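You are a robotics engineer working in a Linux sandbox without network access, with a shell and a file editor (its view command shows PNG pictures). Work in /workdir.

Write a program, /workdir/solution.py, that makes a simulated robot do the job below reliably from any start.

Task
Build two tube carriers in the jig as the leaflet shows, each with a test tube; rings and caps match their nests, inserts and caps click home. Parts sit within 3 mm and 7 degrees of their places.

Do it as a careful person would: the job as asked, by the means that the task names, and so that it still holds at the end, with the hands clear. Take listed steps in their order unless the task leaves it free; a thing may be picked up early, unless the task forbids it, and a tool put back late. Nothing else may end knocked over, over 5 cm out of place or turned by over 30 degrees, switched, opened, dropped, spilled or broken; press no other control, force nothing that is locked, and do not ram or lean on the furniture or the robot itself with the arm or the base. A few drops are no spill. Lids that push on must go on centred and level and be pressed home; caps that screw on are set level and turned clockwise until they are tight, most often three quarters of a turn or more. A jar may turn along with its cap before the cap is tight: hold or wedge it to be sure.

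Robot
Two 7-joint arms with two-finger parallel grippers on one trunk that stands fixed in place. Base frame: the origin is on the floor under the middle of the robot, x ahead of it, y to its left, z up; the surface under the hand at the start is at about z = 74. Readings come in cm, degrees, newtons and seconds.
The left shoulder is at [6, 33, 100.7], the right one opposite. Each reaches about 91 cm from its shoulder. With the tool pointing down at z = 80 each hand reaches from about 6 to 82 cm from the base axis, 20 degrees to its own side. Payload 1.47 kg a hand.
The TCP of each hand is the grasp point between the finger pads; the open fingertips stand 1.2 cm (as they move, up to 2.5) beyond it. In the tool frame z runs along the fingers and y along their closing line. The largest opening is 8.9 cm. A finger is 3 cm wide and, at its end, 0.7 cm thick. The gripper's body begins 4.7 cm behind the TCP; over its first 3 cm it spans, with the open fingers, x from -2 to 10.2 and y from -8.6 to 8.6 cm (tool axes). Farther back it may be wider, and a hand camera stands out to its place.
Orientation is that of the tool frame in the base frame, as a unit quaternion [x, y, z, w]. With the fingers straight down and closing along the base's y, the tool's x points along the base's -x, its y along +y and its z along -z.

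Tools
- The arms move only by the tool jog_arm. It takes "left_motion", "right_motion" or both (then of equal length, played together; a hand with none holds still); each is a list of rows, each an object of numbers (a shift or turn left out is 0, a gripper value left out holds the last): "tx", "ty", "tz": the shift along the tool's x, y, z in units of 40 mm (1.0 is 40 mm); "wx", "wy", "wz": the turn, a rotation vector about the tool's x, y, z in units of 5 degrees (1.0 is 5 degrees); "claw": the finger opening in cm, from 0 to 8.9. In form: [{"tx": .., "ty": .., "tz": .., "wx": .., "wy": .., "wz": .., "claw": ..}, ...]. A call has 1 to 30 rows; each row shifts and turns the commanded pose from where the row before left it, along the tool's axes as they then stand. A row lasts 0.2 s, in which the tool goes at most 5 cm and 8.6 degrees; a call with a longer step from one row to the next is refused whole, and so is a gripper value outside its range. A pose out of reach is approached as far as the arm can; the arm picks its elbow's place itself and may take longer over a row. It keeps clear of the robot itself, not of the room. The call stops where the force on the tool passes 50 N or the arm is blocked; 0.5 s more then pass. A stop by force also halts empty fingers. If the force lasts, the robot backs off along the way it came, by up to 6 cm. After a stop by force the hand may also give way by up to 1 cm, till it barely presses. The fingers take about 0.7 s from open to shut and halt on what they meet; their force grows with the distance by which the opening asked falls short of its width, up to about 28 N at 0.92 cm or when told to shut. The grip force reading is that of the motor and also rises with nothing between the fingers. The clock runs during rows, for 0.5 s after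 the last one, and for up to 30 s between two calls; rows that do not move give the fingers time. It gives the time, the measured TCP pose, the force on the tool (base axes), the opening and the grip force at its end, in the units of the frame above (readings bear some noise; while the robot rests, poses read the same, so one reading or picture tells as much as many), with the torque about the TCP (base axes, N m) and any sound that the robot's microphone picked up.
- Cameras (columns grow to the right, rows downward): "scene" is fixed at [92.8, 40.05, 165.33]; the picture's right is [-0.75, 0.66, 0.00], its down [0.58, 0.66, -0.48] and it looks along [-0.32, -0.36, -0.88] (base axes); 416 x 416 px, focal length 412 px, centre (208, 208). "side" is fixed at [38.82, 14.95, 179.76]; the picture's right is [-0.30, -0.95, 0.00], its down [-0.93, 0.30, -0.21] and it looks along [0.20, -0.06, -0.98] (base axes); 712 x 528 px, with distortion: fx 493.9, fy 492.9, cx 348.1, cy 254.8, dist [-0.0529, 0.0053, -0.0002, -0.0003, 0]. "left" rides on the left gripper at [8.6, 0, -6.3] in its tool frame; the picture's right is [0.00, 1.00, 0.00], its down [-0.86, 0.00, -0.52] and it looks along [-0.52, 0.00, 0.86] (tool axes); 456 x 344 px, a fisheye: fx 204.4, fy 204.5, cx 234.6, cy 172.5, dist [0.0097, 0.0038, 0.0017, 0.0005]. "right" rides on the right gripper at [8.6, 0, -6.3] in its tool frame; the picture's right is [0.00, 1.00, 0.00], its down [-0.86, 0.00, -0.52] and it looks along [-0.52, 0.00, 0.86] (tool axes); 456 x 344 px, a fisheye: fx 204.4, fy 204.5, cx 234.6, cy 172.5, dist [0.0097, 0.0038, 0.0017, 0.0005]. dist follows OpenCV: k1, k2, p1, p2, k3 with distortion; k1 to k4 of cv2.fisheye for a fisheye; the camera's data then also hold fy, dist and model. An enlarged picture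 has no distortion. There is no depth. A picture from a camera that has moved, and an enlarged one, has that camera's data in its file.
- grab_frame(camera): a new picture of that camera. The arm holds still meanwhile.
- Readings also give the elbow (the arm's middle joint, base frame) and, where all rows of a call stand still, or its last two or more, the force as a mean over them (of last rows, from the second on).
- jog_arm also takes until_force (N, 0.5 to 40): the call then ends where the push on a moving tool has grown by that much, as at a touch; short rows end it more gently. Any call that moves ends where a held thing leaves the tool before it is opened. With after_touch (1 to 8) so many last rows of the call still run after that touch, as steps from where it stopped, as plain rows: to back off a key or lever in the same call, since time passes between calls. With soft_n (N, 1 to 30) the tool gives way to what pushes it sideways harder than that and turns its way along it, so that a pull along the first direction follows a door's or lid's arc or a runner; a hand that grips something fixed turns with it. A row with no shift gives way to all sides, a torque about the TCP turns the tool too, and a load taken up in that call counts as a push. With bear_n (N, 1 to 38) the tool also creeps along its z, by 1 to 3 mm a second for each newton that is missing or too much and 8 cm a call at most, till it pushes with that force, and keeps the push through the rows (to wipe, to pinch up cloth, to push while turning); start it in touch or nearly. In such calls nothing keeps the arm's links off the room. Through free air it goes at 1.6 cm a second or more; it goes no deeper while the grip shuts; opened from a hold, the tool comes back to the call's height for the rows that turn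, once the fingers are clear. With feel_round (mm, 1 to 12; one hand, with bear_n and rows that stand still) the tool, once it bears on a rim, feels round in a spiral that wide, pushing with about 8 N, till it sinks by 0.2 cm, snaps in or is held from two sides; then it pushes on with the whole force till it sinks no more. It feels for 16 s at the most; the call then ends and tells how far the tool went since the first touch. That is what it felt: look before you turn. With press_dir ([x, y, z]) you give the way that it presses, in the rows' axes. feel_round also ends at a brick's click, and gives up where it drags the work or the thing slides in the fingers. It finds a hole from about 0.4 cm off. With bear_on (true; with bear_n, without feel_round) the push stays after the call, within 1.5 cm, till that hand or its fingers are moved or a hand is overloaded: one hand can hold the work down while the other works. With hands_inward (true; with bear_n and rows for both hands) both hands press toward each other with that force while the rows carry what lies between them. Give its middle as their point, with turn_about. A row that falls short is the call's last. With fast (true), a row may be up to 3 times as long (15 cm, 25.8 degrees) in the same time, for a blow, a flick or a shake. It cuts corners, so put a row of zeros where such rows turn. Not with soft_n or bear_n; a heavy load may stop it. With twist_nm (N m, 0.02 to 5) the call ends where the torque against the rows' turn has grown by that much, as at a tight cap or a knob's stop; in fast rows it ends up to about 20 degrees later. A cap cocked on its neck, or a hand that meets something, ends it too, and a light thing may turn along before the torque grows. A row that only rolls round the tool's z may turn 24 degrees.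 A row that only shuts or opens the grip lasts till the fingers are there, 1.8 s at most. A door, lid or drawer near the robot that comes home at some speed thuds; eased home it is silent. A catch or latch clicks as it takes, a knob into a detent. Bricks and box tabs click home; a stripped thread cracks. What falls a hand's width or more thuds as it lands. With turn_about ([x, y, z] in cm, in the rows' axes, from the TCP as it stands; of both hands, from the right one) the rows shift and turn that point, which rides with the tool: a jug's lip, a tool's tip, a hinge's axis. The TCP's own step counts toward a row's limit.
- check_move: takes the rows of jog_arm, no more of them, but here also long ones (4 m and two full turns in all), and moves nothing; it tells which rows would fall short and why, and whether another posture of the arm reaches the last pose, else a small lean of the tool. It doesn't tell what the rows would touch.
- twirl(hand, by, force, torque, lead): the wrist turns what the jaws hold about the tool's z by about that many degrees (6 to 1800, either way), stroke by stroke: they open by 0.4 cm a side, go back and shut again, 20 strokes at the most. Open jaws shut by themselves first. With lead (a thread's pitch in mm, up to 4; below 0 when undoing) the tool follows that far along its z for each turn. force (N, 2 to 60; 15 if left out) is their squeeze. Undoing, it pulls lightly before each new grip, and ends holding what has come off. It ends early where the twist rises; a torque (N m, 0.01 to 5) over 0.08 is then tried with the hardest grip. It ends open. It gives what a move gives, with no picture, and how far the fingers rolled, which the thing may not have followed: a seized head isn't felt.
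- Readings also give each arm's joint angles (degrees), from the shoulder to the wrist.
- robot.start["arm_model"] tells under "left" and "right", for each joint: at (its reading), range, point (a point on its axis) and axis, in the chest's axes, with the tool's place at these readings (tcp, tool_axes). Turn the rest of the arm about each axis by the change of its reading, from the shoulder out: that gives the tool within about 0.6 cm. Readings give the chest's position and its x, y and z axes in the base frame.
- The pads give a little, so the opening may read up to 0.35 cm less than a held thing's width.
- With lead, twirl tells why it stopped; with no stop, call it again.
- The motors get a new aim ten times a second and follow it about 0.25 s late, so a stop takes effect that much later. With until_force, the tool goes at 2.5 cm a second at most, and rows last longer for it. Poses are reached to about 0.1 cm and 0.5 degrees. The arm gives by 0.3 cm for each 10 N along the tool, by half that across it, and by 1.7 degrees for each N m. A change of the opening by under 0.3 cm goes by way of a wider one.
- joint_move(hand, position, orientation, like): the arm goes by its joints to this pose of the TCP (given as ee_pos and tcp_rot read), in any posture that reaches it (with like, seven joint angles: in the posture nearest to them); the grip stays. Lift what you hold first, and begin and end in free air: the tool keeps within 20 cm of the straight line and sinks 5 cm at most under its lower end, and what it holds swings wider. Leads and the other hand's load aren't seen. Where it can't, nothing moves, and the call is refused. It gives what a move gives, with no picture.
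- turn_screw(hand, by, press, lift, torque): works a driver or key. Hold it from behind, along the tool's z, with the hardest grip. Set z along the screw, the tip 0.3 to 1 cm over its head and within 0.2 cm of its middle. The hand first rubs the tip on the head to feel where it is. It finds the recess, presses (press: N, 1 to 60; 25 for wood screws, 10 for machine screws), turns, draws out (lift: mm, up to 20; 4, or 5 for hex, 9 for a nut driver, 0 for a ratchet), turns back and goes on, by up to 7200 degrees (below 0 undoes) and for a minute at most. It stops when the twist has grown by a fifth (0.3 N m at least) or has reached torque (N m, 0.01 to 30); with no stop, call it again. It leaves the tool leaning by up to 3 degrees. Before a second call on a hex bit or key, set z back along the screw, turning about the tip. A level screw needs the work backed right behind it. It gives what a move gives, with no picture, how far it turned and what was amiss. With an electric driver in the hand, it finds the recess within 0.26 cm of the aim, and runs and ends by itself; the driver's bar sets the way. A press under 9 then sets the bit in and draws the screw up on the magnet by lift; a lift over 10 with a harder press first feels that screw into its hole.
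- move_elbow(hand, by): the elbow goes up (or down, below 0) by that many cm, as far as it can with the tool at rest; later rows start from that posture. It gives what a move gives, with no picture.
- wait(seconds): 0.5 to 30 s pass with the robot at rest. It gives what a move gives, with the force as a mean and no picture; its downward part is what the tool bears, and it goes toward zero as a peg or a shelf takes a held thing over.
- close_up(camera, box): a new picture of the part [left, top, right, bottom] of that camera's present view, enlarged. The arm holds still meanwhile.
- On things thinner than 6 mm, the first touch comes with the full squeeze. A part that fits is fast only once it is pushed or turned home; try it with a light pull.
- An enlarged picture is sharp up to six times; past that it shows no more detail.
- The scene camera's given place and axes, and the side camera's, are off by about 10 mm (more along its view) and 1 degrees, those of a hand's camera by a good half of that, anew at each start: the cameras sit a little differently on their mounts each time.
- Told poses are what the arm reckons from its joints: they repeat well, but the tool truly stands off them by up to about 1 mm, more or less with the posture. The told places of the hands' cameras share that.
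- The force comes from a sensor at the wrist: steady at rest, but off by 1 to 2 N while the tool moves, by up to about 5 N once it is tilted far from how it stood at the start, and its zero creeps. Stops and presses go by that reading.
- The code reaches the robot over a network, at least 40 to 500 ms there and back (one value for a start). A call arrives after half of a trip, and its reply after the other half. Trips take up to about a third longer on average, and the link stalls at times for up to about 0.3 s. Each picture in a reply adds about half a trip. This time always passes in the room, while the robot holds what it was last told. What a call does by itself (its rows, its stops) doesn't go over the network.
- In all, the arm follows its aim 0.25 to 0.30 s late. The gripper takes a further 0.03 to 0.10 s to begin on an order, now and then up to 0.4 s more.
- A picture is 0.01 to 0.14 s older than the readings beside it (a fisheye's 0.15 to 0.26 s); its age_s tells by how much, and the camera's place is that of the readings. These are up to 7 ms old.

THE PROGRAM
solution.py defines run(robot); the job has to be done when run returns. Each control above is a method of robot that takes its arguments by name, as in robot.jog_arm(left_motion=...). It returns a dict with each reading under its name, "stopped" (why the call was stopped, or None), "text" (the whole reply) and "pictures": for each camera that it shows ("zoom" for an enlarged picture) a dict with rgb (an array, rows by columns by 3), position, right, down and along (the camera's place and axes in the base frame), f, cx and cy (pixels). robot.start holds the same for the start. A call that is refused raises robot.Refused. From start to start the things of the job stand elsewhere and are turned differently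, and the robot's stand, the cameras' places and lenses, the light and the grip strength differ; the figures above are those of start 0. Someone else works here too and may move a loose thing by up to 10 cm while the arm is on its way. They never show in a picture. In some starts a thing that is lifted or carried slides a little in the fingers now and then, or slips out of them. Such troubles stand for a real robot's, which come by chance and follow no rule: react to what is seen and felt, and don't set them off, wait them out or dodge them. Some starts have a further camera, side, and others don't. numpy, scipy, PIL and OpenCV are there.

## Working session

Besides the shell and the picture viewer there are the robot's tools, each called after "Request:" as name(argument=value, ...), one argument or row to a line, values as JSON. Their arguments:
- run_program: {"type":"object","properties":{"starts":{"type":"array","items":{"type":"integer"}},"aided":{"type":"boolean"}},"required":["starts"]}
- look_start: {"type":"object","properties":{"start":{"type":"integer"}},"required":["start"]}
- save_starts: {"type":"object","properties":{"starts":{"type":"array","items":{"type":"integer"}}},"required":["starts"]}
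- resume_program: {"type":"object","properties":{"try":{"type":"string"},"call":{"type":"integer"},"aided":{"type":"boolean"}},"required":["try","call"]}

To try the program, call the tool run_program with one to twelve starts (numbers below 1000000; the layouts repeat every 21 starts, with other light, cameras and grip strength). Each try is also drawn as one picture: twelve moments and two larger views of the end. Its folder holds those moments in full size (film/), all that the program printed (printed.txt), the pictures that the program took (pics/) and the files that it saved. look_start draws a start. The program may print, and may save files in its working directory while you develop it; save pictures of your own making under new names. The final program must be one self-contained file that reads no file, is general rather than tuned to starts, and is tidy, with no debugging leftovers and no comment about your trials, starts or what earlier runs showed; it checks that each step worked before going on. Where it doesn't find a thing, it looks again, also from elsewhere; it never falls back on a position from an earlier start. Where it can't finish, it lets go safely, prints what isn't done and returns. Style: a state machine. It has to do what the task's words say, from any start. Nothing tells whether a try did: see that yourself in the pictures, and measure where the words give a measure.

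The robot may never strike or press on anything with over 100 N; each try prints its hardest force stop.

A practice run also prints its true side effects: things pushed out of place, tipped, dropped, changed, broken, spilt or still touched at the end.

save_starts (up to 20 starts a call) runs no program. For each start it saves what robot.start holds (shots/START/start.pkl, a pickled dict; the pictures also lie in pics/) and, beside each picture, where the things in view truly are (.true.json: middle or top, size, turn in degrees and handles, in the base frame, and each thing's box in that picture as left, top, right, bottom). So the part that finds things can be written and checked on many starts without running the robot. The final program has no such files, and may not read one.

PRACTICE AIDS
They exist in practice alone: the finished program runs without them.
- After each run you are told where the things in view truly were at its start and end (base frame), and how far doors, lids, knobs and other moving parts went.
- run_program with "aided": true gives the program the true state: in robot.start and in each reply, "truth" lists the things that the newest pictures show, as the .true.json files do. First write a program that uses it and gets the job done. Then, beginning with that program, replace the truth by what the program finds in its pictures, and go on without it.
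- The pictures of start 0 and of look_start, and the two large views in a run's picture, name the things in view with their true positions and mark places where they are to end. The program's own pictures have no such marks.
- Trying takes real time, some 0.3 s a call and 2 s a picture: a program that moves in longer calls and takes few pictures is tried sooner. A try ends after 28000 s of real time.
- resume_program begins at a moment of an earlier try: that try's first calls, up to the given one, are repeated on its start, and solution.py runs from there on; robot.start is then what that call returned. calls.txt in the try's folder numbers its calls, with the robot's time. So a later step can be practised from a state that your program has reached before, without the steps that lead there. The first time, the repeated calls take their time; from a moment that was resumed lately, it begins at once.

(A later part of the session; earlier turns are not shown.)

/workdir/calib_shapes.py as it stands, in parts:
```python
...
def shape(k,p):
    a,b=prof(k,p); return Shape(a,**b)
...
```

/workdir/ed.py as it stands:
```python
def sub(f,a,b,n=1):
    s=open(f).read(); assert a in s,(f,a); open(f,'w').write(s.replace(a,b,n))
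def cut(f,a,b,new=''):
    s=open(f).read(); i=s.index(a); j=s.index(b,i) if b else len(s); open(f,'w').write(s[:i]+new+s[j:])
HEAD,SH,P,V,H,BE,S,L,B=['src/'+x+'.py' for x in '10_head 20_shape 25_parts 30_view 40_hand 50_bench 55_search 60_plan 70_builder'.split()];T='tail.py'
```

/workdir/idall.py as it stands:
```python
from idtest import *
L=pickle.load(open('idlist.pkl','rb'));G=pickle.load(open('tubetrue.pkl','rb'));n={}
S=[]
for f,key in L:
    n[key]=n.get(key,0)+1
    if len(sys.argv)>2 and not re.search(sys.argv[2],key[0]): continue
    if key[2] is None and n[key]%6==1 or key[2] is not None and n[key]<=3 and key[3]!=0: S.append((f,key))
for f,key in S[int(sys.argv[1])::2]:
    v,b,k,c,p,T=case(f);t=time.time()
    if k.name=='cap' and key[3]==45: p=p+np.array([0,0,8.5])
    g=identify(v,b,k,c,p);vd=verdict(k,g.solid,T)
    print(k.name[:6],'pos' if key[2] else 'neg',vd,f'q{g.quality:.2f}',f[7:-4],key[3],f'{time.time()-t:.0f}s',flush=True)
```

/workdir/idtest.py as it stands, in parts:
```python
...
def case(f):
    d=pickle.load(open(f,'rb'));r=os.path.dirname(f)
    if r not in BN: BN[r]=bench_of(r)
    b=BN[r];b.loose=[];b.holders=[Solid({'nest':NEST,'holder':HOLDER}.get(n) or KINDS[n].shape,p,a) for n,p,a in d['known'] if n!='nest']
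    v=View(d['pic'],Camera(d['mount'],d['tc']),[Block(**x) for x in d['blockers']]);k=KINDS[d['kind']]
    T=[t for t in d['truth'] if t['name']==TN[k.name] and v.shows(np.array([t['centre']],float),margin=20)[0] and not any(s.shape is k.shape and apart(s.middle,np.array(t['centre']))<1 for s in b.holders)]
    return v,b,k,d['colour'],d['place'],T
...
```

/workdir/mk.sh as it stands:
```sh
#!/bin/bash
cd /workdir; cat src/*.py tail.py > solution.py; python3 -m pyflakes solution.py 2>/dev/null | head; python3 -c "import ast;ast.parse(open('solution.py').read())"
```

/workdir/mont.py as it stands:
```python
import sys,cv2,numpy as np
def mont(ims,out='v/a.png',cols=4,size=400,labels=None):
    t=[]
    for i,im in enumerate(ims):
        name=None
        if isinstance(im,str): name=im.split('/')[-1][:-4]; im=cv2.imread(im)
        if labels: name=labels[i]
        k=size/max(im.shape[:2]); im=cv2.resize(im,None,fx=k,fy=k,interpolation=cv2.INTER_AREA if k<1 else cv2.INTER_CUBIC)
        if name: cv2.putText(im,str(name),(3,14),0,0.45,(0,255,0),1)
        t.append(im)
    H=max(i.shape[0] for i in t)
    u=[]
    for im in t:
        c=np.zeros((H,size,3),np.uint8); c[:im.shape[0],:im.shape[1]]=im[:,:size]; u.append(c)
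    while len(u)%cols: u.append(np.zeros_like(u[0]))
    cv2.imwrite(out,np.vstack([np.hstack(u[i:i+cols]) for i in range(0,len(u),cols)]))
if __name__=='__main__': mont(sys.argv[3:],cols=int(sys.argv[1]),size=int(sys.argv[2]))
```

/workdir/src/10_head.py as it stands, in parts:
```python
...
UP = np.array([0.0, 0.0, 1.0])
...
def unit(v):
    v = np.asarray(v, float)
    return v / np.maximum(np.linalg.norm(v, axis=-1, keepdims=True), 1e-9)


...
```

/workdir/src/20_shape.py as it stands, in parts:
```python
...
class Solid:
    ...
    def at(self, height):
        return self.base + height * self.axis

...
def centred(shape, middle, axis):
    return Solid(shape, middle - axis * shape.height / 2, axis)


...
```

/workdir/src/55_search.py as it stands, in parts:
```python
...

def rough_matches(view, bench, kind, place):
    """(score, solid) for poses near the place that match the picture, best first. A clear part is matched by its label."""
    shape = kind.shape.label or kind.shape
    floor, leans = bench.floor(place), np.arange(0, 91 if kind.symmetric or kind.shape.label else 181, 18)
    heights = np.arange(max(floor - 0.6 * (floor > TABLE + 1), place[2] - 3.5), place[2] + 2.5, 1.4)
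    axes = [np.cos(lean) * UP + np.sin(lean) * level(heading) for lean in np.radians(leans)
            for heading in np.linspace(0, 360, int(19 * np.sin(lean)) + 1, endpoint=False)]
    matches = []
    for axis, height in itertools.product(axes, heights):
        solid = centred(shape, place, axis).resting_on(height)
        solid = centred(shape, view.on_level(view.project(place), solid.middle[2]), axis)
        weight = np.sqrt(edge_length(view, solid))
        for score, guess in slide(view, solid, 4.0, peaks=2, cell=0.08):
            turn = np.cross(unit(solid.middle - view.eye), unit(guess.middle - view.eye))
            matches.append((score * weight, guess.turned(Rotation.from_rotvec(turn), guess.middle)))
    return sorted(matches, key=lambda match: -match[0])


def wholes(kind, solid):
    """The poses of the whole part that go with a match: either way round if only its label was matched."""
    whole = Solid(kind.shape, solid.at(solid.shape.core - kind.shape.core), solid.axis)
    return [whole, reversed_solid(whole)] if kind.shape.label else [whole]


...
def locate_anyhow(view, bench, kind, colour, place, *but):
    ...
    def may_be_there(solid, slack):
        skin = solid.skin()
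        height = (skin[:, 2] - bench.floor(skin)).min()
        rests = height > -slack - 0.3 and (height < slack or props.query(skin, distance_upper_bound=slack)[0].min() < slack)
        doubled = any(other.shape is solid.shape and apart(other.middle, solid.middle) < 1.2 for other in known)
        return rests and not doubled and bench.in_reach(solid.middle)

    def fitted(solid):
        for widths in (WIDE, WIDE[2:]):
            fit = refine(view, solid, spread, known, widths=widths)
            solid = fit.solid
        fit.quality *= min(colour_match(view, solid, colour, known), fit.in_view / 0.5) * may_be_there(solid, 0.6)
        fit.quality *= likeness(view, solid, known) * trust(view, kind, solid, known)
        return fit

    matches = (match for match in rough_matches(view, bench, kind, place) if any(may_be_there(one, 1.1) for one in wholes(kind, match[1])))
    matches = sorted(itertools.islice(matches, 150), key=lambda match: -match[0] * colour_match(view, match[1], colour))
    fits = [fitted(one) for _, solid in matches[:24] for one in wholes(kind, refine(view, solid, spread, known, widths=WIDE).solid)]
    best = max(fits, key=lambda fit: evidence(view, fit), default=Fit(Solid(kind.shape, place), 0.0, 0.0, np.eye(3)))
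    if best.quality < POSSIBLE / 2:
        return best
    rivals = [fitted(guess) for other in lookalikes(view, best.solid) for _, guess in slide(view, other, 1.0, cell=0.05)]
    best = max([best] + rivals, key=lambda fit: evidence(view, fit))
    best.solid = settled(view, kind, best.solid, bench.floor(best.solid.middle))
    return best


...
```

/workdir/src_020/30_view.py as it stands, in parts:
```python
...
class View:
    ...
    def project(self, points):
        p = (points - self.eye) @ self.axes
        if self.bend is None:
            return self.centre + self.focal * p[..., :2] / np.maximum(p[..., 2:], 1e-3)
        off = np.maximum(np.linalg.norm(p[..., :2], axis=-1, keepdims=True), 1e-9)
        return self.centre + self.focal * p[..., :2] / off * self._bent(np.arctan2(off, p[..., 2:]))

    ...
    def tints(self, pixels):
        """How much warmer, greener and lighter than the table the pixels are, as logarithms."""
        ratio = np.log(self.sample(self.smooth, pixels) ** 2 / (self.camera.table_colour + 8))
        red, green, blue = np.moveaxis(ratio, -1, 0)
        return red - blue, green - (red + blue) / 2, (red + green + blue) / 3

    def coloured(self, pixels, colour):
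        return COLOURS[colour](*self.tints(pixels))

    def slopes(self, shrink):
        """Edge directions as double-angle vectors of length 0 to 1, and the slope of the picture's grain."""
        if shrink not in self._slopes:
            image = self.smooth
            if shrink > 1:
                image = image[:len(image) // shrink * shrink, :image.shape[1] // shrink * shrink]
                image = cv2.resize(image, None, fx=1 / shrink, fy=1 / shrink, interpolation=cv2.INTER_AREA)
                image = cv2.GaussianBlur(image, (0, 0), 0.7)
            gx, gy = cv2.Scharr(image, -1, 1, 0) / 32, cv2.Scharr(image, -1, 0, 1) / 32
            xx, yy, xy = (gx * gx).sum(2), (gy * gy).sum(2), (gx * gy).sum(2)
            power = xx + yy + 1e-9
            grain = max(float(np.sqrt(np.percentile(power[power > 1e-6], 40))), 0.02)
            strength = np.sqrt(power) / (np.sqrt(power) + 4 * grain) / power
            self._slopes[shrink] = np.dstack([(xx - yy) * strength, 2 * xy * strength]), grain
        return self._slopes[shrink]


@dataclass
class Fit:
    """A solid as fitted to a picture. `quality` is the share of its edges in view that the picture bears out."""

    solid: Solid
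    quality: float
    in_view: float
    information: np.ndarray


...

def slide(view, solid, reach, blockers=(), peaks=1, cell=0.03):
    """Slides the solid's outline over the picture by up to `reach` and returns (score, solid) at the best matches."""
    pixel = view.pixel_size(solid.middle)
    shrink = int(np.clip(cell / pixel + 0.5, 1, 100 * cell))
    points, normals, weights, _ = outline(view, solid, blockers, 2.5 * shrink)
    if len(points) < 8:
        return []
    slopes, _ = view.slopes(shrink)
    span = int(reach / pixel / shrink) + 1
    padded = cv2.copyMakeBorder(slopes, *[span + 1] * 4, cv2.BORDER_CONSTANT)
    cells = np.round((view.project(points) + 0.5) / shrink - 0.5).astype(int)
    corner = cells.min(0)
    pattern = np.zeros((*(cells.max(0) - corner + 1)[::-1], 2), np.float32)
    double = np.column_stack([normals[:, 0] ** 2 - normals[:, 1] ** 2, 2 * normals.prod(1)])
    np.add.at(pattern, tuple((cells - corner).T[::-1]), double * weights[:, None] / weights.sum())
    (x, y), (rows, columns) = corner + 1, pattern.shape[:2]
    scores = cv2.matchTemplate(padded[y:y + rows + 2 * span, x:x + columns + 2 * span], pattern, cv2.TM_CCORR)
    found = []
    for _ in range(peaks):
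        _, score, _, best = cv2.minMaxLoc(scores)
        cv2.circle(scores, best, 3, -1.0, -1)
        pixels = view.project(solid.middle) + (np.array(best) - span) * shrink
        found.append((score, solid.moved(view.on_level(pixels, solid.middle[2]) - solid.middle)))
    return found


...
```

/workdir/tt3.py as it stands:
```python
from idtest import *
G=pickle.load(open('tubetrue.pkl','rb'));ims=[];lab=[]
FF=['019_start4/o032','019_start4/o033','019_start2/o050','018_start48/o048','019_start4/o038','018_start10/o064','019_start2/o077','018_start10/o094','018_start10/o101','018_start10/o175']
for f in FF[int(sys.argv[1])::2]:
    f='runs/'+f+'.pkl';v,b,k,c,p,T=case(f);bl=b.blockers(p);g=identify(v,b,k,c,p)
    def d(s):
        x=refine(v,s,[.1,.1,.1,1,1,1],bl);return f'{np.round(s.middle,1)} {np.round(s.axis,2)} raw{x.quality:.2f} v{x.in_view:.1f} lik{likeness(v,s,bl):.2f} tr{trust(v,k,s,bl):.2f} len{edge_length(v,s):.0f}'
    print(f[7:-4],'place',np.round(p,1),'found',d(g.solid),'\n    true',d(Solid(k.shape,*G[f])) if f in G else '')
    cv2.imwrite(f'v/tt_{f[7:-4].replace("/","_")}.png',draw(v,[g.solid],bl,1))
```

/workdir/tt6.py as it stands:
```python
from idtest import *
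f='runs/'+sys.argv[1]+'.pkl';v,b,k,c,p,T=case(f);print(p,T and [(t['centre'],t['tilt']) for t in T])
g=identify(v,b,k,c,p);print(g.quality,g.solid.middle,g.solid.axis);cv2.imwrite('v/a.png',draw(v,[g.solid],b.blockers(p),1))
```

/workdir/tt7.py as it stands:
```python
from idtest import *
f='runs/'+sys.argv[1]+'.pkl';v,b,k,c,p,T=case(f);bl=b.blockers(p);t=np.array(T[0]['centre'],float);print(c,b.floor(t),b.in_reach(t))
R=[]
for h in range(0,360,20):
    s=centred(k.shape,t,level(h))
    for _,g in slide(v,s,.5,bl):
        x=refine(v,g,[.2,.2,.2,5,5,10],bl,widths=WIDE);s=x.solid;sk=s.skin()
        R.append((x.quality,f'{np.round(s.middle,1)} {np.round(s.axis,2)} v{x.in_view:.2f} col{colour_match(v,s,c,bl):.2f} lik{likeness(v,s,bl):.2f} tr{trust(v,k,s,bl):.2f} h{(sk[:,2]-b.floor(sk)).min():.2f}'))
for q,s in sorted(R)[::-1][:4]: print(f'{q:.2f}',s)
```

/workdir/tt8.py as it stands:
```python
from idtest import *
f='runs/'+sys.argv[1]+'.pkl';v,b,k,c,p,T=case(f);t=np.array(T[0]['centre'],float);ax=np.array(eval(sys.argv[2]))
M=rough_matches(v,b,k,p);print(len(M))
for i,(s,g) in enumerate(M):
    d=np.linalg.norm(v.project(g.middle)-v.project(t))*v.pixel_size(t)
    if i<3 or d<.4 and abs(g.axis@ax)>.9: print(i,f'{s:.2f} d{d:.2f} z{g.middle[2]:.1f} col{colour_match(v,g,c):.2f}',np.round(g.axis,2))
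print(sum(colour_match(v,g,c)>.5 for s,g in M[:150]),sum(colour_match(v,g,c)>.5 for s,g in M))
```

```bash
cd /workdir; cat > e.py <<'EOF'
from ed import *
sub(V,'''        return self._slopes[shrink]

''','''        return self._slopes[shrink]

    def slopes_beside(self, colour, shrink):
        """The edge directions, weakened where the picture has nothing of this colour."""
        if (colour, shrink) not in self._slopes:
            slopes = self.slopes(shrink)[0]
            pixels = (np.indices(slopes.shape[1::-1]).T + 0.5) * shrink - 0.5
            near = cv2.dilate(self.coloured(pixels, colour).astype(np.uint8), np.ones((5, 5), np.uint8))
            self._slopes[colour, shrink] = slopes * np.float32(0.3 + 0.7 * near[..., None])
        return self._slopes[colour, shrink]

''')
sub(V,'peaks=1, cell=0.03):','peaks=1, cell=0.03, colour=None):')
sub(V,'    slopes, _ = view.slopes(shrink)\n','    slopes = view.slopes_beside(colour, shrink) if colour else view.slopes(shrink)[0]\n')
sub(S,'def rough_matches(view, bench, kind, place):','def rough_matches(view, bench, kind, colour, place):')
sub(S,'peaks=2, cell=0.08):','peaks=2, cell=0.08, colour=colour):')
sub(S,'''    matches = (match for match in rough_matches(view, bench, kind, place) if any(may_be_there(one, 1.1) for one in wholes(kind, match[1])))
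''','''    matches = rough_matches(view, bench, kind, colour, place)
    matches = (match for match in matches if any(may_be_there(one, 1.1) for one in wholes(kind, match[1])))
''')
EOF
python3 e.py; ./mk.sh; sed -i 's/rough_matches(v,b,k,p)/rough_matches(v,b,k,c,p)/' tt8.py; python3 tt8.py 018_start15/o057 '[.93,-.37,0]'; python3 tt6.py 018_start15/o057
cat > idall.sh <<'EOF'
#!/bin/bash
cd /workdir; python3 idall.py 0 "$1" > o0.txt 2>&1 &  python3 idall.py 1 "$1" > o1.txt 2>&1; wait
cat o0.txt o1.txt | sort | awk '{k=$1" "$2" "$3; a[k]=a[k]" "substr($4,2)} END{for(k in a) print k, a[k]}' | sort; cat o0.txt o1.txt | grep -v TRUE | grep pos
EOF
chmod +x idall.sh; ./idall.sh .
```

```text
768
0 1.42 d4.93 z76.1 col0.58 [-0.08  0.96  0.28]
1 1.29 d4.87 z77.5 col0.52 [-0.08  0.96  0.28]
2 1.29 d0.31 z76.1 col1.00 [-0.38 -0.87 -0.31]
3 1.23 d0.03 z75.9 col1.00 [ 0.95 -0.31  0.  ]
4 1.11 d0.13 z75.9 col1.00 [-0.95  0.31  0.  ]
5 1.09 d0.35 z76.1 col0.90 [-0.93  0.15  0.32]
6 1.09 d0.11 z77.3 col0.92 [-0.95  0.31 -0.  ]
15 1.03 d0.30 z76.1 col1.00 [-0.83  0.46 -0.32]
16 1.03 d0.35 z76.1 col0.86 [-0.83  0.45  0.32]
20 1.02 d0.08 z77.3 col1.00 [ 0.95 -0.31  0.01]
41 0.93 d0.08 z77.5 col1.00 [ 0.9  -0.31  0.32]
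43 0.93 d0.03 z76.1 col1.00 [ 0.9  -0.31  0.31]
49 0.92 d0.13 z78.9 col0.91 [-0.83  0.45 -0.32]
63 0.89 d0.24 z76.1 col0.99 [ 0.9  -0.31 -0.32]
80 0.86 d0.15 z75.9 col0.94 [-0.81  0.59  0.  ]
83 0.86 d0.13 z77.5 col0.93 [-0.94  0.15 -0.31]
85 0.86 d0.14 z78.9 col0.88 [-0.93  0.16 -0.32]
86 0.86 d0.19 z75.9 col0.94 [-0.95  0.31  0.  ]
92 0.85 d0.08 z75.9 col0.98 [ 0.81 -0.59  0.  ]
93 0.84 d0.21 z78.9 col0.97 [ 0.89 -0.31  0.32]
107 0.83 d0.23 z76.1 col1.00 [-0.93  0.16 -0.32]
110 0.82 d0.25 z77.5 col0.97 [-0.83  0.45 -0.32]
127 0.80 d0.36 z76.1 col1.00 [ 0.89 -0.31  0.33]
154 0.78 d0.33 z78.9 col0.95 [ 0.75 -0.58  0.33]
157 0.78 d0.13 z78.7 col0.84 [-0.95  0.31 -0.  ]
172 0.77 d0.24 z77.5 col0.99 [ 0.89 -0.31  0.32]
184 0.76 d0.13 z77.3 col0.92 [-0.81  0.59  0.  ]
188 0.75 d0.08 z76.1 col1.00 [-0.94  0.16 -0.31]
219 0.74 d0.13 z77.3 col1.00 [1. 0. 0.]
228 0.73 d0.34 z77.5 col0.83 [-0.94  0.15  0.32]
238 0.72 d0.26 z78.9 col0.84 [ 0.9  -0.3   0.32]
266 0.70 d0.13 z78.7 col0.92 [ 0.95 -0.31  0.01]
304 0.68 d0.40 z78.9 col0.76 [-0.94  0.15 -0.32]
307 0.68 d0.19 z77.3 col0.99 [-1. -0.  0.]
309 0.68 d0.16 z77.5 col1.00 [ 0.75 -0.58  0.32]
336 0.66 d0.03 z77.3 col0.98 [ 0.81 -0.59  0.  ]
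374 0.65 d0.22 z76.1 col0.87 [ 0.75 -0.58 -0.32]
384 0.65 d0.18 z78.7 col0.84 [-0.95  0.31 -0.  ]
386 0.64 d0.11 z77.5 col0.93 [ 0.9  -0.31 -0.31]
388 0.64 d0.14 z77.3 col0.90 [-0.95  0.31 -0.  ]
448 0.62 d0.38 z76.1 col0.99 [ 0.74 -0.58  0.33]
468 0.62 d0.18 z78.7 col0.82 [-0.81  0.59 -0.01]
506 0.60 d0.11 z75.9 col1.00 [1. 0. 0.]
602 0.57 d0.23 z78.7 col0.92 [ 0.81 -0.59  0.01]
607 0.57 d0.20 z75.9 col0.94 [ 0.95 -0.31  0.  ]
664 0.54 d0.13 z78.7 col0.87 [-1. -0. -0.]
697 0.52 d0.07 z78.7 col0.90 [ 1.   -0.    0.01]
134 477
[45.24822563 -3.09497706 76.47296429] [([45.3, -3.1, 76.4], 90)]
0.6351853501647573 [45.23001408 -3.17482292 76.66111581] [-0.92291972  0.3376627   0.18494079]
Still running in the background as job /tmp/bash_jobs.1000/dbbcf94fc8bd (pid 7922).
```

```bash
tail -n 28 /tmp/bash_jobs.1000/dbbcf94fc8bd/stdout | grep -v ' col'; cd /workdir; cat o0.txt o1.txt | awk '{s+=$NF;n++} END{print s/n,n}'
```

```text
134 477
[45.24822563 -3.09497706 76.47296429] [([45.3, -3.1, 76.4], 90)]
0.6351853501647573 [45.23001408 -3.17482292 76.66111581] [-0.92291972  0.3376627   0.18494079]
ballas neg none  0.19 0.20 0.20 0.21 0.23 0.24 0.26 0.29 0.30 0.31 0.31 0.32 0.32 0.33 0.33 0.36 0.40 0.48
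ballas pos TRUE  0.60 0.60 0.62 0.66 0.68 0.68
body neg none  0.00 0.26
body pos TRUE  0.60 0.67 0.68 0.81 0.87 0.88 0.89 0.91 0.91 0.91
cap neg none  0.00 0.35
cap pos TRUE  0.64 0.75 0.78 0.80 0.81 0.83 0.93 0.98 1.02 1.04
cap pos near  0.47
foot pos TRUE  0.71 0.74
insert pos TRUE  0.72 0.73 0.75 0.78 0.83 0.84 0.85 0.86 0.88 0.91
marker neg false  0.21
marker pos TRUE  0.60 0.66 0.69 0.75 0.80
marker pos false  0.47
tube neg near  0.38
tube neg none  0.05 0.08 0.08 0.12 0.13 0.13 0.14 0.16 0.20 0.28 0.31 0.32 0.32 0.32 0.34 0.34 0.38 0.38 0.41 0.44 0.47 0.54
tube pos TRUE  0.52 0.55 0.63 0.69 0.69 0.70 0.70 0.74 0.76 0.77 0.77 0.81 0.82 0.86 0.87 0.90 0.92 0.93 0.96
tube pos false  0.48
tube pos near  0.38 0.51 0.65
tube pos near  q0.65 9_start14/o051 90 27s
marker pos false q0.47 9_start3/o038 143 71s
cap pos near  q0.47 9_start3/o078 45 16s
tube pos near  q0.38 9_start4/o053 180 32s
tube pos near  q0.51 9_start4/o055 180 28s
tube pos false q0.48 9_start4/o064 180 29s
30.7895 114
```

```bash
cd /workdir; sed -i "s#'v/a.png'#'v/k_'+sys.argv[1].replace('/','_')+'.png'#" tt6.py; rm -f v/k_*; (for c in 019_start14/o051 019_start3/o038 019_start4/o064; do python3 tt6.py $c; done > o0.txt &  for c in 019_start3/o078 019_start4/o053 019_start4/o055; do python3 tt6.py $c; done > o1.txt; wait); cat o0.txt o1.txt; python3 mont.py 3 420 v/k_*
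```

```text
[59.28301099 -9.43105654 74.63585599] [([59.2, -9.4, 74.6], 90)]
0.6451896811396395 [ 59.98186055 -10.75677186  74.791428  ] [ 0.3476291  -0.93666145 -0.04265374]
[57.70470941  6.03775559 76.7       ] [([52.6, 2.1, 75.6], 143)]
0.4673003002396631 [58.8157334   6.61946587 78.31361706] [0.54493246 0.27133578 0.79336342]
[61.35613291 -5.53099725 79.45026472] [([57.7, -6.9, 81.5], 180)]
0.48045652295923025 [59.17774632 -3.18490086 82.35188976] [0.0292316  0.99719179 0.06894956]
[5.42993643e+01 3.98114510e-02 7.48446083e+01] [([58.8, -1.7, 85.4], 45)]
0.3097540402677899 [53.83508769  0.11105945 77.17044824] [-0.66766448 -0.73458959  0.12083992]
[57.73653642 -6.96302432 76.7       ] [([57.7, -6.9, 81.5], 180)]
0.38428182198693267 [59.01458118 -8.02332149 79.45      ] [0. 0. 1.]
[54.50867568 -8.72858383 76.33431863] [([57.7, -6.9, 81.5], 180)]
0.5061926695040198 [55.36733311 -7.51495744 80.85180378] [-0.44441649  0.00533578 -0.89580439]
```

View /workdir/v/a.png

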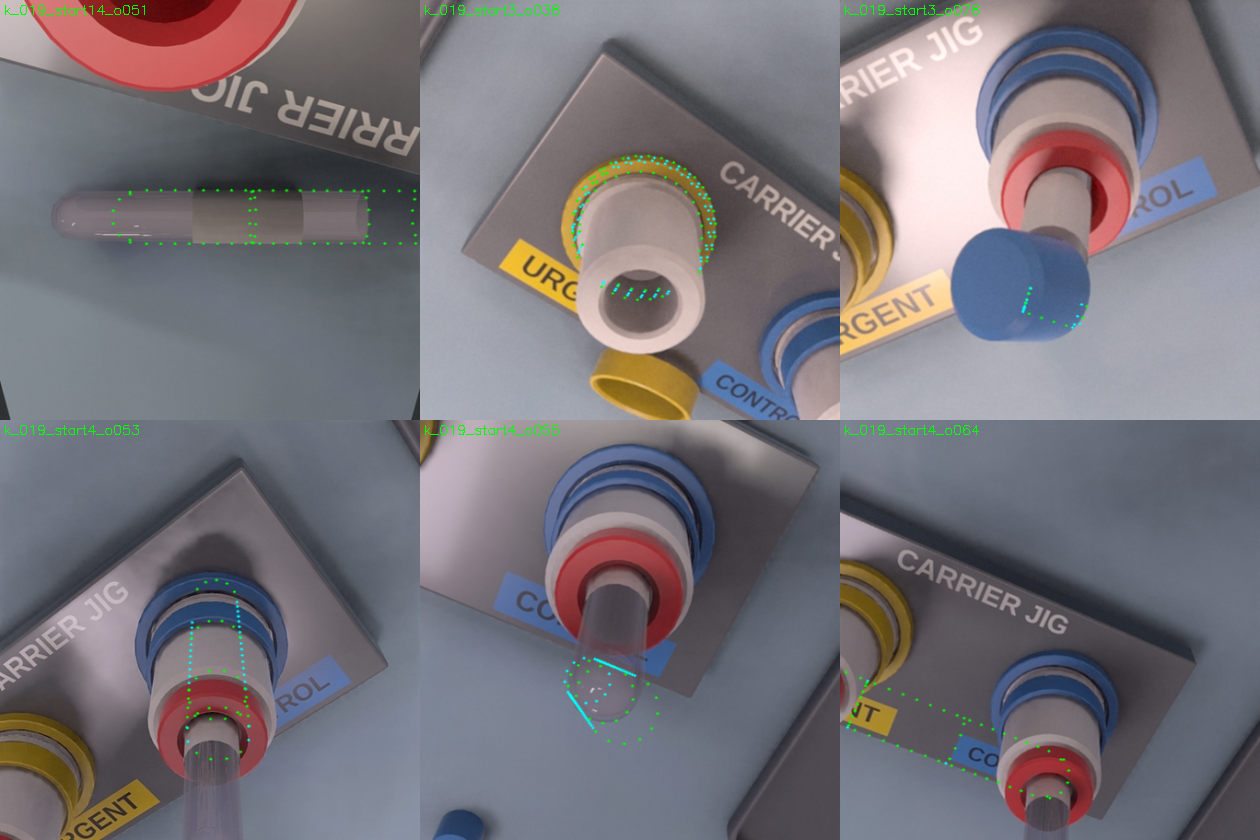

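```bash
cd /workdir; python3 tt7.py 019_start14/o051; cat > tt9.py <<'EOF'
from idtest import *
v,b,k,c,p,T=case('runs/019_start14/o051.pkl');s=centred(k.shape,np.array([59.2,-9.4,74.64]),unit([.35,-.937,0]))
for h in np.arange(.5,7.5,.5):
    P=np.array([s.at(h)+.6*UP,s.at(h)+1.3*np.cross(s.axis,UP)]);print(h,np.round(np.array(v.tints(v.project(P))).T,2).tolist())
EOF
python3 tt9.py
```

```text
white 74.0 True
0.40 [59.4 -9.4 74.4] [ 0.43 -0.9  -0.01] v1.00 col0.78 lik0.71 tr1.25 h-0.26
0.28 [58.8 -9.6 74.9] [ 0.14 -0.99 -0.01] v1.00 col0.65 lik0.82 tr1.25 h0.19
0.28 [59.7 -9.6 74.2] [0.94 0.35 0.03] v0.90 col0.32 lik0.86 tr0.53 h-2.02
0.26 [59.3 -9.7 74.4] [-0.94 -0.35 -0.  ] v0.97 col0.53 lik0.88 tr0.50 h-1.94
0.5 [[0.13, -0.09, -0.16], [-0.01, 0.0, -0.14]]
1.0 [[0.15, -0.09, -0.14], [-0.03, -0.01, -0.23]]
1.5 [[0.16, -0.07, -0.09], [-0.06, -0.02, -0.31]]
2.0 [[0.17, -0.06, -0.01], [-0.07, -0.03, -0.27]]
2.5 [[0.18, -0.08, -0.16], [-0.07, -0.04, -0.28]]
3.0 [[0.17, -0.08, -0.2], [-0.06, -0.03, -0.24]]
3.5 [[0.28, -0.04, -0.08], [-0.05, -0.03, -0.25]]
4.0 [[0.28, -0.03, -0.1], [-0.04, -0.01, -0.26]]
4.5 [[0.28, -0.03, -0.12], [-0.02, -0.0, -0.29]]
5.0 [[0.28, -0.03, -0.18], [0.0, 0.01, -0.32]]
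5.5 [[0.29, -0.03, -0.19], [0.0, 0.0, -0.34]]
6.0 [[0.28, -0.04, -0.18], [-0.0, 0.01, -0.35]]
6.5 [[0.18, -0.07, -0.26], [-0.01, 0.01, -0.36]]
7.0 [[0.18, -0.07, -0.27], [-0.0, 0.01, -0.4]]
```

```bash
cd /workdir; python3 - <<'EOF'
from ed import *
sub(S,'slide(view, other, 1.0, cell=0.05)]','slide(view, other, 2.0, cell=0.05, colour=colour if not kind.shape.clear else None)]')
sub(S,', colour=colour if not kind.shape.clear else None)]',')]')
EOF
./mk.sh; python3 tt6.py 019_start14/o051;  (python3 tt3.py 0 > o0.txt 2>&1 &  python3 tt3.py 1 > o1.txt 2>&1; wait); cat o0.txt o1.txt | grep found | cut -c1-130
```

```text
[59.28301099 -9.43105654 74.63585599] [([59.2, -9.4, 74.6], 90)]
0.7942843178239406 [59.42894742 -9.44744905 74.73833114] [ 0.39155997 -0.91954194  0.03351746]
9_start4/o032 place [61.7  1.  75. ] found [60.7 -2.8 76.4] [-0.93 -0.37  0.02] raw0.68 v0.9 lik0.94 tr1.25 len23 
9_start2/o050 place [46.1 -5.9 74.6] found [47.4 -4.7 74.6] [-0.72 -0.69  0.  ] raw0.65 v1.0 lik1.00 tr1.25 len23 
9_start4/o038 place [44.1 -4.2 74.6] found [45.3 -3.  74.6] [-0.65 -0.76 -0.  ] raw0.74 v0.9 lik1.00 tr1.25 len23 
9_start2/o077 place [59.5 -0.  76.7] found [57.5 -1.  79.3] [0.22 0.2  0.95] raw0.73 v0.8 lik1.00 tr1.00 len23 
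8_start10/o101 place [82.9  1.4 77.8] found [83.9 -2.4 83.4] [0. 0. 1.] raw0.36 v0.7 lik1.00 tr1.00 len22 
9_start4/o033 place [59.  -3.5 76.3] found [60.7 -2.8 76.3] [-0.93 -0.37  0.  ] raw0.71 v1.0 lik0.98 tr1.25 len23 
8_start48/o048 place [ 64.4 -34.6  78.1] found [ 62.2 -37.8  75.2] [0.38 0.9  0.2 ] raw0.74 v1.0 lik1.00 tr1.25 len23 
8_start10/o064 place [ 62.8 -12.   76.7] found [ 65.4 -14.6  76.5] [0.18 0.98 0.06] raw0.58 v0.9 lik0.93 tr1.25 len23 
8_start10/o094 place [83.1 -2.4 77.8] found [83.5  0.7 82.3] [ 0.05  0.1  -0.99] raw0.40 v1.0 lik0.64 tr1.25 len22 
8_start10/o175 place [ 59.1 -15.7  77.8] found [ 62.8 -15.7  77. ] [ 1.   -0.01  0.03] raw0.41 v1.0 lik0.93 tr0.99 len23 
```

Request:
run_program(
  starts=[1,3,5,7,9,11,13,17],
  aided=true,
)

```text
start 1: the program ran to its end; ended at 598 s after 273 calls; force stops 0; side effects: none; picture: runs/021_start1/film.png
truly, at the start (base frame, cm): carrier jig middle [50.2, 11.4, 75.0], turned 2.0 degrees; carrier foot middle [59.6, 28.6, 75.3], turned -156.0 degrees; ballast ring middle [43.0, 2.7, 74.4], turned -160.0 degrees; carrier body middle [69.9, 54.7, 75.8], turned 69.0 degrees; marker ring middle [64.2, -21.8, 74.9], turned 11.0 degrees; empty test tube middle [65.7, -2.9, 77.8], turned 176.0 degrees; carrier foot middle [68.3, 32.9, 75.3], turned 165.0 degrees; ballast ring middle [87.0, 38.5, 74.4], turned 143.0 degrees; carrier body middle [66.1, 47.7, 75.8], turned -19.0 degrees; marker ring middle [71.0, -36.4, 74.5], turned 35.0 degrees; empty test tube middle [72.3, 0.7, 77.8], turned 8.0 degrees; carrier insert middle [57.0, -18.5, 76.2], turned -171.0 degrees; test tube cap middle [43.8, -2.9, 74.8], turned 18.0 degrees; carrier insert middle [81.0, -23.2,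 75.8], turned -164.0 degrees; test tube cap middle [51.7, -31.5, 74.8], turned 169.0 degrees; carrier parts tray middle [62.5, 29.5, 74.5], turned -90.0 degrees
truly, at the end (base frame, cm): carrier jig middle [50.2, 11.4, 75.0], turned 2.0 degrees; carrier foot middle [54.2, 11.8, 76.5], turned -175.0 degrees; ballast ring middle [46.3, 11.5, 77.0], turned -177.0 degrees; carrier body middle [54.3, 11.7, 78.4], turned 26.0 degrees; marker ring middle [46.3, 11.5, 77.1], turned 58.0 degrees; empty test tube middle [46.3, 11.5, 81.5], turned -142.0 degrees; carrier foot middle [46.2, 11.5, 76.5], turned 138.0 degrees; ballast ring middle [54.2, 11.8, 77.0], turned 123.0 degrees; carrier body middle [46.3, 11.5, 78.4], turned -60.0 degrees; marker ring middle [54.3, 11.7, 77.1], turned 80.0 degrees; empty test tube middle [54.1, 11.8, 81.5], turned 9.0 degrees; carrier insert middle [46.2, 11.5, 79.2], turned -120.0 degrees; test tube cap middle [46.3, 11.5, 85.0], turned 35.0 degrees; carrier insert middle [54.2, 11.8, 79.2], turned -129.0 degrees; test tube cap middle [54.2, 11.8, 85.0], turned 135.0 degrees; carrier parts tray middle [62.5, 29.5, 74.5], turned -90.0 degrees
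Both carriers are built.

start 3: the program ran to its end; ended at 1473 s after 474 calls; force stops 0; side effects: none; picture: runs/021_start3/film.png
truly, at the start (base frame, cm): carrier jig middle [57.5, 2.0, 75.0], turned -90.0 degrees; carrier foot middle [63.9, 24.2, 75.3], turned -151.0 degrees; ballast ring middle [65.3, 50.6, 74.4], turned -63.0 degrees; carrier body middle [44.1, 29.5, 75.8], turned -48.0 degrees; marker ring middle [47.0, -6.7, 74.5], turned -20.0 degrees; empty test tube middle [44.1, 6.0, 77.8], turned -25.0 degrees; carrier foot middle [50.9, 23.3, 75.3], turned 91.0 degrees; ballast ring middle [72.7, 29.0, 74.4], turned 35.0 degrees; carrier body middle [67.1, 9.2, 75.8], turned 15.0 degrees; marker ring middle [37.5, 11.9, 74.5], turned -151.0 degrees; empty test tube middle [65.0, -9.4, 77.8], turned -126.0 degrees; carrier insert middle [59.7, -25.2, 76.2], turned -166.0 degrees; test tube cap middle [42.1, 0.3, 74.8], turned -152.0 degrees; carrier insert middle [68.6, -22.5, 75.8], turned 172.0 degrees; test tube cap middle [46.4, -24.3, 74.8], turned 36.0 degrees; ring and tube tray middle [57.5, -20.5, 75.4], turned -90.0 degrees
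truly, at the end (base frame, cm): carrier jig middle [57.5, 2.0, 75.0], turned -90.0 degrees; carrier foot middle [57.7, -2.0, 76.5], turned 174.0 degrees; ballast ring middle [57.7, -2.1, 77.0], turned -112.0 degrees; carrier body middle [57.8, 6.1, 78.4], turned -72.0 degrees; marker ring middle [57.7, 6.1, 77.1], turned 4.0 degrees; empty test tube middle [57.6, -2.1, 81.5], turned 8.0 degrees; carrier foot middle [57.8, 6.0, 76.5], turned 63.0 degrees; ballast ring middle [57.8, 6.1, 77.0], turned 19.0 degrees; carrier body middle [57.7, -2.0, 78.4], turned -79.0 degrees; marker ring middle [57.7, -2.1, 77.1], turned -171.0 degrees; empty test tube middle [57.9, 6.1, 81.5], turned -111.0 degrees; carrier insert middle [57.8, 6.0, 79.2], turned -130.0 degrees; test tube cap middle [57.9, 6.1, 85.0], turned -137.0 degrees; carrier insert middle [57.7, -2.0, 79.2], turned 127.0 degrees; test tube cap middle [57.6, -2.1, 85.0], turned 153.0 degrees; carrier parts tray middle [57.5, 24.5, 74.5], turned -90.0 degrees
Both carriers are built.

start 5: the program ran to its end; ended at 739 s after 221 calls; force stops 0; side effects: none; picture: runs/021_start5/film.png
truly, at the start (base frame, cm): carrier jig middle [67.5, 2.0, 75.0], turned -90.0 degrees; carrier foot middle [76.4, 22.3, 75.3], turned 43.0 degrees; ballast ring middle [44.3, 15.6, 74.4], turned -94.0 degrees; carrier body middle [70.5, 42.7, 75.8], turned 61.0 degrees; marker ring middle [47.7, 6.0, 74.5], turned -107.0 degrees; empty test tube middle [50.3, -13.4, 77.8], turned -176.0 degrees; carrier foot middle [51.9, 38.3, 74.9], turned -120.0 degrees; ballast ring middle [54.3, 26.2, 74.4], turned 149.0 degrees; carrier body middle [48.0, -1.4, 75.8], turned 63.0 degrees; marker ring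 middle [64.5, -13.7, 74.9], turned -90.0 degrees; empty test tube middle [68.4, -18.4, 78.2], turned 45.0 degrees; carrier insert middle [78.4, 7.8, 75.8], turned 115.0 degrees; test tube cap middle [53.0, -28.0, 74.8], turned 46.0 degrees; carrier insert middle [75.5, -0.1, 75.8], turned -62.0 degrees; test tube cap middle [53.2, 10.5, 74.8], turned -113.0 degrees; ring and tube tray middle [67.5, -20.5, 75.4], turned -90.0 degrees
truly, at the end (base frame, cm): carrier jig middle [67.4, 2.0, 75.0], turned -90.0 degrees; carrier foot middle [67.6, -2.0, 76.5], turned -9.0 degrees; ballast ring middle [67.6, -2.0, 77.0], turned -127.0 degrees; carrier body middle [67.7, 6.0, 78.4], turned 28.0 degrees; marker ring middle [67.7, 6.0, 77.1], turned -87.0 degrees; empty test tube middle [67.7, 6.1, 81.5], turned -152.0 degrees; carrier foot middle [67.7, 6.0, 76.5], turned -150.0 degrees; ballast ring middle [67.7, 6.0, 77.0], turned 135.0 degrees; carrier body middle [67.6, -1.9, 78.4], turned 53.0 degrees; marker ring middle [67.7, -2.0, 77.1], turned -113.0 degrees; empty test tube middle [73.5, -7.6, 74.6], turned 118.0 degrees; carrier insert middle [67.6, -2.0, 79.2], turned 105.0 degrees; test tube cap middle [53.0, -28.0, 74.8], turned 46.0 degrees; carrier insert middle [67.7, 6.0, 79.2], turned -55.0 degrees; test tube cap middle [53.2, 10.5, 74.8], turned -113.0 degrees; ring and tube tray middle [67.5, -20.5, 75.4], turned -90.0 degrees
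Stopped, since no hand can take the white tube. Not done: tube in the blue nest, cap in the yellow nest, cap in the blue nest.

start 7: the program ran to its end; ended at 1245 s after 521 calls; force stops 0; side effects: none; picture: runs/021_start7/film.png
truly, at the start (base frame, cm): carrier jig middle [57.5, -13.0, 75.0], turned -90.0 degrees; carrier foot middle [54.6, 12.7, 75.3], turned -91.0 degrees; ballast ring middle [65.7, -8.5, 74.4], turned 149.0 degrees; carrier body middle [59.3, 4.1, 76.2], turned -136.0 degrees; marker ring middle [42.0, -19.0, 74.5], turned 133.0 degrees; empty test tube middle [38.7, -33.4, 77.8], turned 4.0 degrees; carrier foot middle [41.8, 16.4, 74.9], turned -66.0 degrees; ballast ring middle [38.9, 8.9, 74.4], turned 136.0 degrees; carrier body middle [76.6, 16.0, 75.8], turned 51.0 degrees; marker ring middle [50.6, -30.0, 74.9], turned 150.0 degrees; empty test tube middle [57.4, -31.6, 78.2], turned -60.0 degrees; carrier insert middle [65.8, -43.9, 76.2], turned -170.0 degrees; test tube cap middle [65.3, -15.2, 74.8], turned 178.0 degrees; carrier insert middle [77.5, -39.1, 75.8], turned -148.0 degrees; test tube cap middle [48.8, -51.4, 74.8], turned -82.0 degrees; carrier parts tray middle [57.5, 9.5, 74.5], turned -90.0 degrees
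truly, at the end (base frame, cm): carrier jig middle [57.5, -13.0, 75.0], turned -90.0 degrees; carrier foot middle [57.7, -16.9, 76.5], turned -157.0 degrees; ballast ring middle [57.7, -16.9, 77.0], turned 151.0 degrees; carrier body middle [57.7, -9.0, 78.4], turned -166.0 degrees; marker ring middle [57.7, -9.0, 77.1], turned 151.0 degrees; empty test tube middle [42.1, -18.0, 74.6], turned 124.0 degrees; carrier foot middle [57.7, -9.0, 76.5], turned -94.0 degrees; ballast ring middle [57.8, -9.0, 77.0], turned 108.0 degrees; carrier body middle [57.7, -16.9, 78.4], turned -89.0 degrees; marker ring middle [57.7, -16.8, 77.1], turned 119.0 degrees; empty test tube middle [57.8, -8.9, 81.5], turned -37.0 degrees; carrier insert middle [57.7, -9.0, 79.2], turned -124.0 degrees; test tube cap middle [65.3, -15.2, 74.8], turned 178.0 degrees; carrier insert middle [57.7, -16.9, 79.2], turned -37.0 degrees; test tube cap middle [48.8, -51.4, 74.8], turned -82.0 degrees; ring and tube tray middle [57.5, -35.5, 75.4], turned -90.0 degrees
Stopped, since a tube could not be put in. Not done: tube in the blue nest, cap in the yellow nest, cap in the blue nest.

start 9: the program ran to its end; ended at 1277 s after 413 calls; force stops 0; side effects: none; picture: runs/021_start9/film.png
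truly, at the start (base frame, cm): carrier jig middle [57.5, -13.0, 75.0], turned -90.0 degrees; carrier foot middle [44.7, 2.6, 74.9], turned -143.0 degrees; ballast ring middle [38.9, -11.9, 74.4], turned -22.0 degrees; carrier body middle [64.1, 31.5, 75.8], turned -20.0 degrees; marker ring middle [40.1, -31.5, 74.5], turned -132.0 degrees; empty test tube middle [66.7, -52.5, 77.8], turned -71.0 degrees; carrier foot middle [57.1, 34.9, 74.9], turned -31.0 degrees; ballast ring middle [65.2, -15.1, 74.4], turned -32.0 degrees; carrier body middle [39.2, -5.9, 75.8], turned -105.0 degrees; marker ring middle [61.7, -49.8, 74.5], turned -93.0 degrees; empty test tube middle [46.1, -21.6, 77.8], turned 6.0 degrees; carrier insert middle [38.0, -23.0, 75.8], turned 171.0 degrees; test tube cap middle [38.4, -41.1, 74.8], turned -67.0 degrees; carrier insert middle [46.6, -28.9, 75.8], turned -34.0 degrees; test tube cap middle [54.6, -26.8, 75.2], turned -93.0 degrees; ring and tube tray middle [57.5, -35.5, 75.4], turned -90.0 degrees
truly, at the end (base frame, cm): carrier jig middle [57.2, -13.0, 75.0], turned -88.0 degrees; carrier foot middle [57.6, -17.0, 76.5], turned -128.0 degrees; ballast ring middle [57.4, -9.1, 77.0], turned 11.0 degrees; carrier body middle [57.3, -9.1, 78.4], turned -56.0 degrees; marker ring middle [57.3, -9.0, 77.1], turned -111.0 degrees; empty test tube middle [66.7, -52.5, 77.8], turned -71.0 degrees; carrier foot middle [57.3, -9.0, 76.5], turned -75.0 degrees; ballast ring middle [57.6, -17.0, 77.0], turned -28.0 degrees; carrier body middle [57.6, -16.9, 78.4], turned -56.0 degrees; marker ring middle [57.6, -16.9, 77.1], turned 8.0 degrees; empty test tube middle [46.1, -21.6, 77.8], turned 6.0 degrees; carrier insert middle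 [57.3, -9.0, 79.2], turned 177.0 degrees; test tube cap middle [38.4, -41.1, 74.8], turned -67.0 degrees; carrier insert middle [43.9, -12.0, 75.8], turned -55.0 degrees; test tube cap middle [54.6, -26.8, 75.2], turned -93.0 degrees; ring and tube tray middle [57.5, -35.5, 75.4], turned -90.0 degrees
Stopped, since DEV time cap. Not done: insert in the blue nest, tube in the yellow nest, tube in the blue nest, cap in the yellow nest, cap in the blue nest.

start 11: the program ran to its end; ended at 1645 s after 450 calls; force stops 0; side effects: none; picture: runs/021_start11/film.png
truly, at the start (base frame, cm): carrier jig middle [67.5, 2.0, 75.0], turned -90.0 degrees; carrier foot middle [72.4, 45.1, 74.9], turned -81.0 degrees; ballast ring middle [76.7, -3.0, 74.4], turned -164.0 degrees; carrier body middle [52.7, 15.6, 75.8], turned 17.0 degrees; marker ring middle [47.4, -13.2, 74.5], turned -95.0 degrees; empty test tube middle [50.5, 1.6, 77.8], turned -92.0 degrees; carrier foot middle [69.5, 18.7, 75.3], turned 32.0 degrees; ballast ring middle [59.9, 22.5, 74.8], turned -11.0 degrees; carrier body middle [84.5, 35.3, 75.8], turned -125.0 degrees; marker ring middle [60.3, -18.8, 74.9], turned 162.0 degrees; empty test tube middle [90.1, -30.2, 77.8], turned 151.0 degrees; carrier insert middle [70.4, -13.0, 76.2], turned 26.0 degrees; test tube cap middle [63.5, -34.6, 74.8], turned 40.0 degrees; carrier insert middle [46.7, -20.0, 75.8], turned -92.0 degrees; test tube cap middle [62.0, -8.6, 74.8], turned 153.0 degrees; ring and tube tray middle [67.5, -20.5, 75.4], turned -90.0 degrees
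truly, at the end (base frame, cm): carrier jig middle [67.4, 2.1, 75.0], turned -89.0 degrees; carrier foot middle [67.7, -1.9, 76.5], turned -154.0 degrees; ballast ring middle [67.7, -1.9, 77.0], turned -161.0 degrees; carrier body middle [67.7, -1.9, 78.4], turned -3.0 degrees; marker ring middle [67.7, 6.1, 77.3], turned -60.0 degrees; empty test tube middle [67.8, -1.9, 81.5], turned -103.0 degrees; carrier foot middle [67.5, 6.0, 76.7], turned 10.0 degrees; ballast ring middle [67.6, 6.1, 77.1], turned -35.0 degrees; carrier body middle [67.8, 6.1, 78.5], turned -145.0 degrees; marker ring middle [67.7, -1.9, 77.1], turned -176.0 degrees; empty test tube middle [65.6, 5.0, 79.3], turned 135.0 degrees; carrier insert middle [67.7, -1.9, 79.2], turned 40.0 degrees; test tube cap middle [63.5, -34.6, 74.8], turned 40.0 degrees; carrier insert middle [67.8, 6.1, 79.3], turned -63.0 degrees; test tube cap middle [62.0, -8.6, 74.8], turned 153.0 degrees; carrier parts tray middle [67.5, 24.5, 74.5], turned -90.0 degrees
Stopped, since DEV time cap. Not done: tube in the yellow nest, cap in the yellow nest, cap in the blue nest.

start 13: the program ran to its end; ended at 1284 s after 439 calls; force stops 0; side effects: none; picture: runs/021_start13/film.png
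truly, at the start (base frame, cm): carrier jig middle [57.5, -8.0, 75.0], turned -90.0 degrees; carrier foot middle [42.6, 21.3, 74.9], turned 61.0 degrees; ballast ring middle [56.7, 14.2, 74.8], turned -90.0 degrees; carrier body middle [36.3, 17.7, 75.8], turned 7.0 degrees; marker ring middle [51.7, -33.0, 74.9], turned -76.0 degrees; empty test tube middle [40.1, -25.9, 77.8], turned -167.0 degrees; carrier foot middle [54.3, 22.8, 75.3], turned -24.0 degrees; ballast ring middle [53.3, 28.8, 74.4], turned -7.0 degrees; carrier body middle [40.0, -1.8, 75.8], turned 59.0 degrees; marker ring middle [44.6, -25.7, 74.5], turned 171.0 degrees; empty test tube middle [56.7, -40.0, 78.2], turned 41.0 degrees; carrier insert middle [42.9, -18.9, 75.8], turned 108.0 degrees; test tube cap middle [60.0, -37.2, 75.2], turned 3.0 degrees; carrier insert middle [43.3, -41.3, 75.8], turned -175.0 degrees; test tube cap middle [48.8, -7.8, 74.8], turned -158.0 degrees; ring and tube tray middle [57.5, -30.5, 75.4], turned -90.0 degrees
truly, at the end (base frame, cm): carrier jig middle [57.5, -8.0, 75.0], turned -90.0 degrees; carrier foot middle [57.8, -12.0, 76.5], turned 27.0 degrees; ballast ring middle [57.8, -4.0, 77.0], turned -148.0 degrees; carrier body middle [57.8, -12.0, 78.4], turned 37.0 degrees; marker ring middle [57.8, -4.0, 77.1], turned -37.0 degrees; empty test tube middle [57.9, -12.0, 81.5], turned -150.0 degrees; carrier foot middle [57.7, -4.0, 76.5], turned 22.0 degrees; ballast ring middle [57.8, -12.0, 77.0], turned 64.0 degrees; carrier body middle [57.8, -4.0, 78.4], turned 65.0 degrees; marker ring middle [57.8, -12.0, 77.1], turned -168.0 degrees; empty test tube middle [57.7, -3.9, 81.5], turned 83.0 degrees; carrier insert middle [57.7, -4.0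, 79.2], turned 122.0 degrees; test tube cap middle [57.7, -3.9, 85.0], turned 38.0 degrees; carrier insert middle [57.8, -12.0, 79.2], turned 13.0 degrees; test tube cap middle [57.9, -12.0, 85.0], turned -136.0 degrees; ring and tube tray middle [57.5, -30.5, 75.4], turned -90.0 degrees
Both carriers are built.

start 17: the program ran to its end; ended at 725 s after 282 calls; force stops 0; side effects: none; picture: runs/021_start17/film.png
truly, at the start (base frame, cm): carrier jig middle [66.5, 0.6, 75.0], turned -88.0 degrees; carrier foot middle [75.4, 39.7, 74.9], turned 173.0 degrees; ballast ring middle [66.6, 26.2, 74.8], turned -35.0 degrees; carrier body middle [56.1, 17.7, 76.2], turned 35.0 degrees; marker ring middle [85.2, -25.5, 74.5], turned -138.0 degrees; empty test tube middle [52.3, -15.3, 77.8], turned 171.0 degrees; carrier foot middle [47.9, 11.2, 74.9], turned 158.0 degrees; ballast ring middle [42.4, 10.3, 74.4], turned -102.0 degrees; carrier body middle [60.6, 29.5, 76.2], turned -149.0 degrees; marker ring middle [45.3, 2.5, 74.5], turned 74.0 degrees; empty test tube middle [64.8, -17.1, 78.2], turned 47.0 degrees; carrier insert middle [39.7, -4.9, 75.8], turned -33.0 degrees; test tube cap middle [50.4, -40.1, 74.8], turned 127.0 degrees; carrier insert middle [66.5, -35.8, 75.8], turned 22.0 degrees; test tube cap middle [63.8, -23.2, 75.2], turned 120.0 degrees; ring and tube tray middle [62.5, -20.5, 75.4], turned -90.0 degrees
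truly, at the end (base frame, cm): carrier jig middle [66.5, 0.6, 75.0], turned -88.0 degrees; carrier foot middle [66.6, 4.6, 76.5], turned 141.0 degrees; ballast ring middle [66.9, -3.4, 77.0], turned -60.0 degrees; carrier body middle [66.9, -3.4, 78.4], turned 16.0 degrees; marker ring middle [66.6, 4.6, 77.1], turned -113.0 degrees; empty test tube middle [66.7, 4.6, 81.5], turned -168.0 degrees; carrier foot middle [66.9, -3.4, 76.5], turned 156.0 degrees; ballast ring middle [66.6, 4.6, 77.0], turned -98.0 degrees; carrier body middle [66.6, 4.6, 78.4], turned -171.0 degrees; marker ring middle [67.0, -3.4, 77.1], turned 80.0 degrees; empty test tube middle [67.0, -3.3, 81.5], turned 50.0 degrees; carrier insert middle [66.6, 4.6, 79.2], turned -11.0 degrees; test tube cap middle [66.7, 4.6, 85.0], turned 128.0 degrees; carrier insert middle [66.9, -3.4, 79.2], turned 50.0 degrees; test tube cap middle [67.0, -3.3, 85.0], turned 168.0 degrees; carrier parts tray middle [62.5, 24.5, 74.5], turned -90.0 degrees
Both carriers are built.
```

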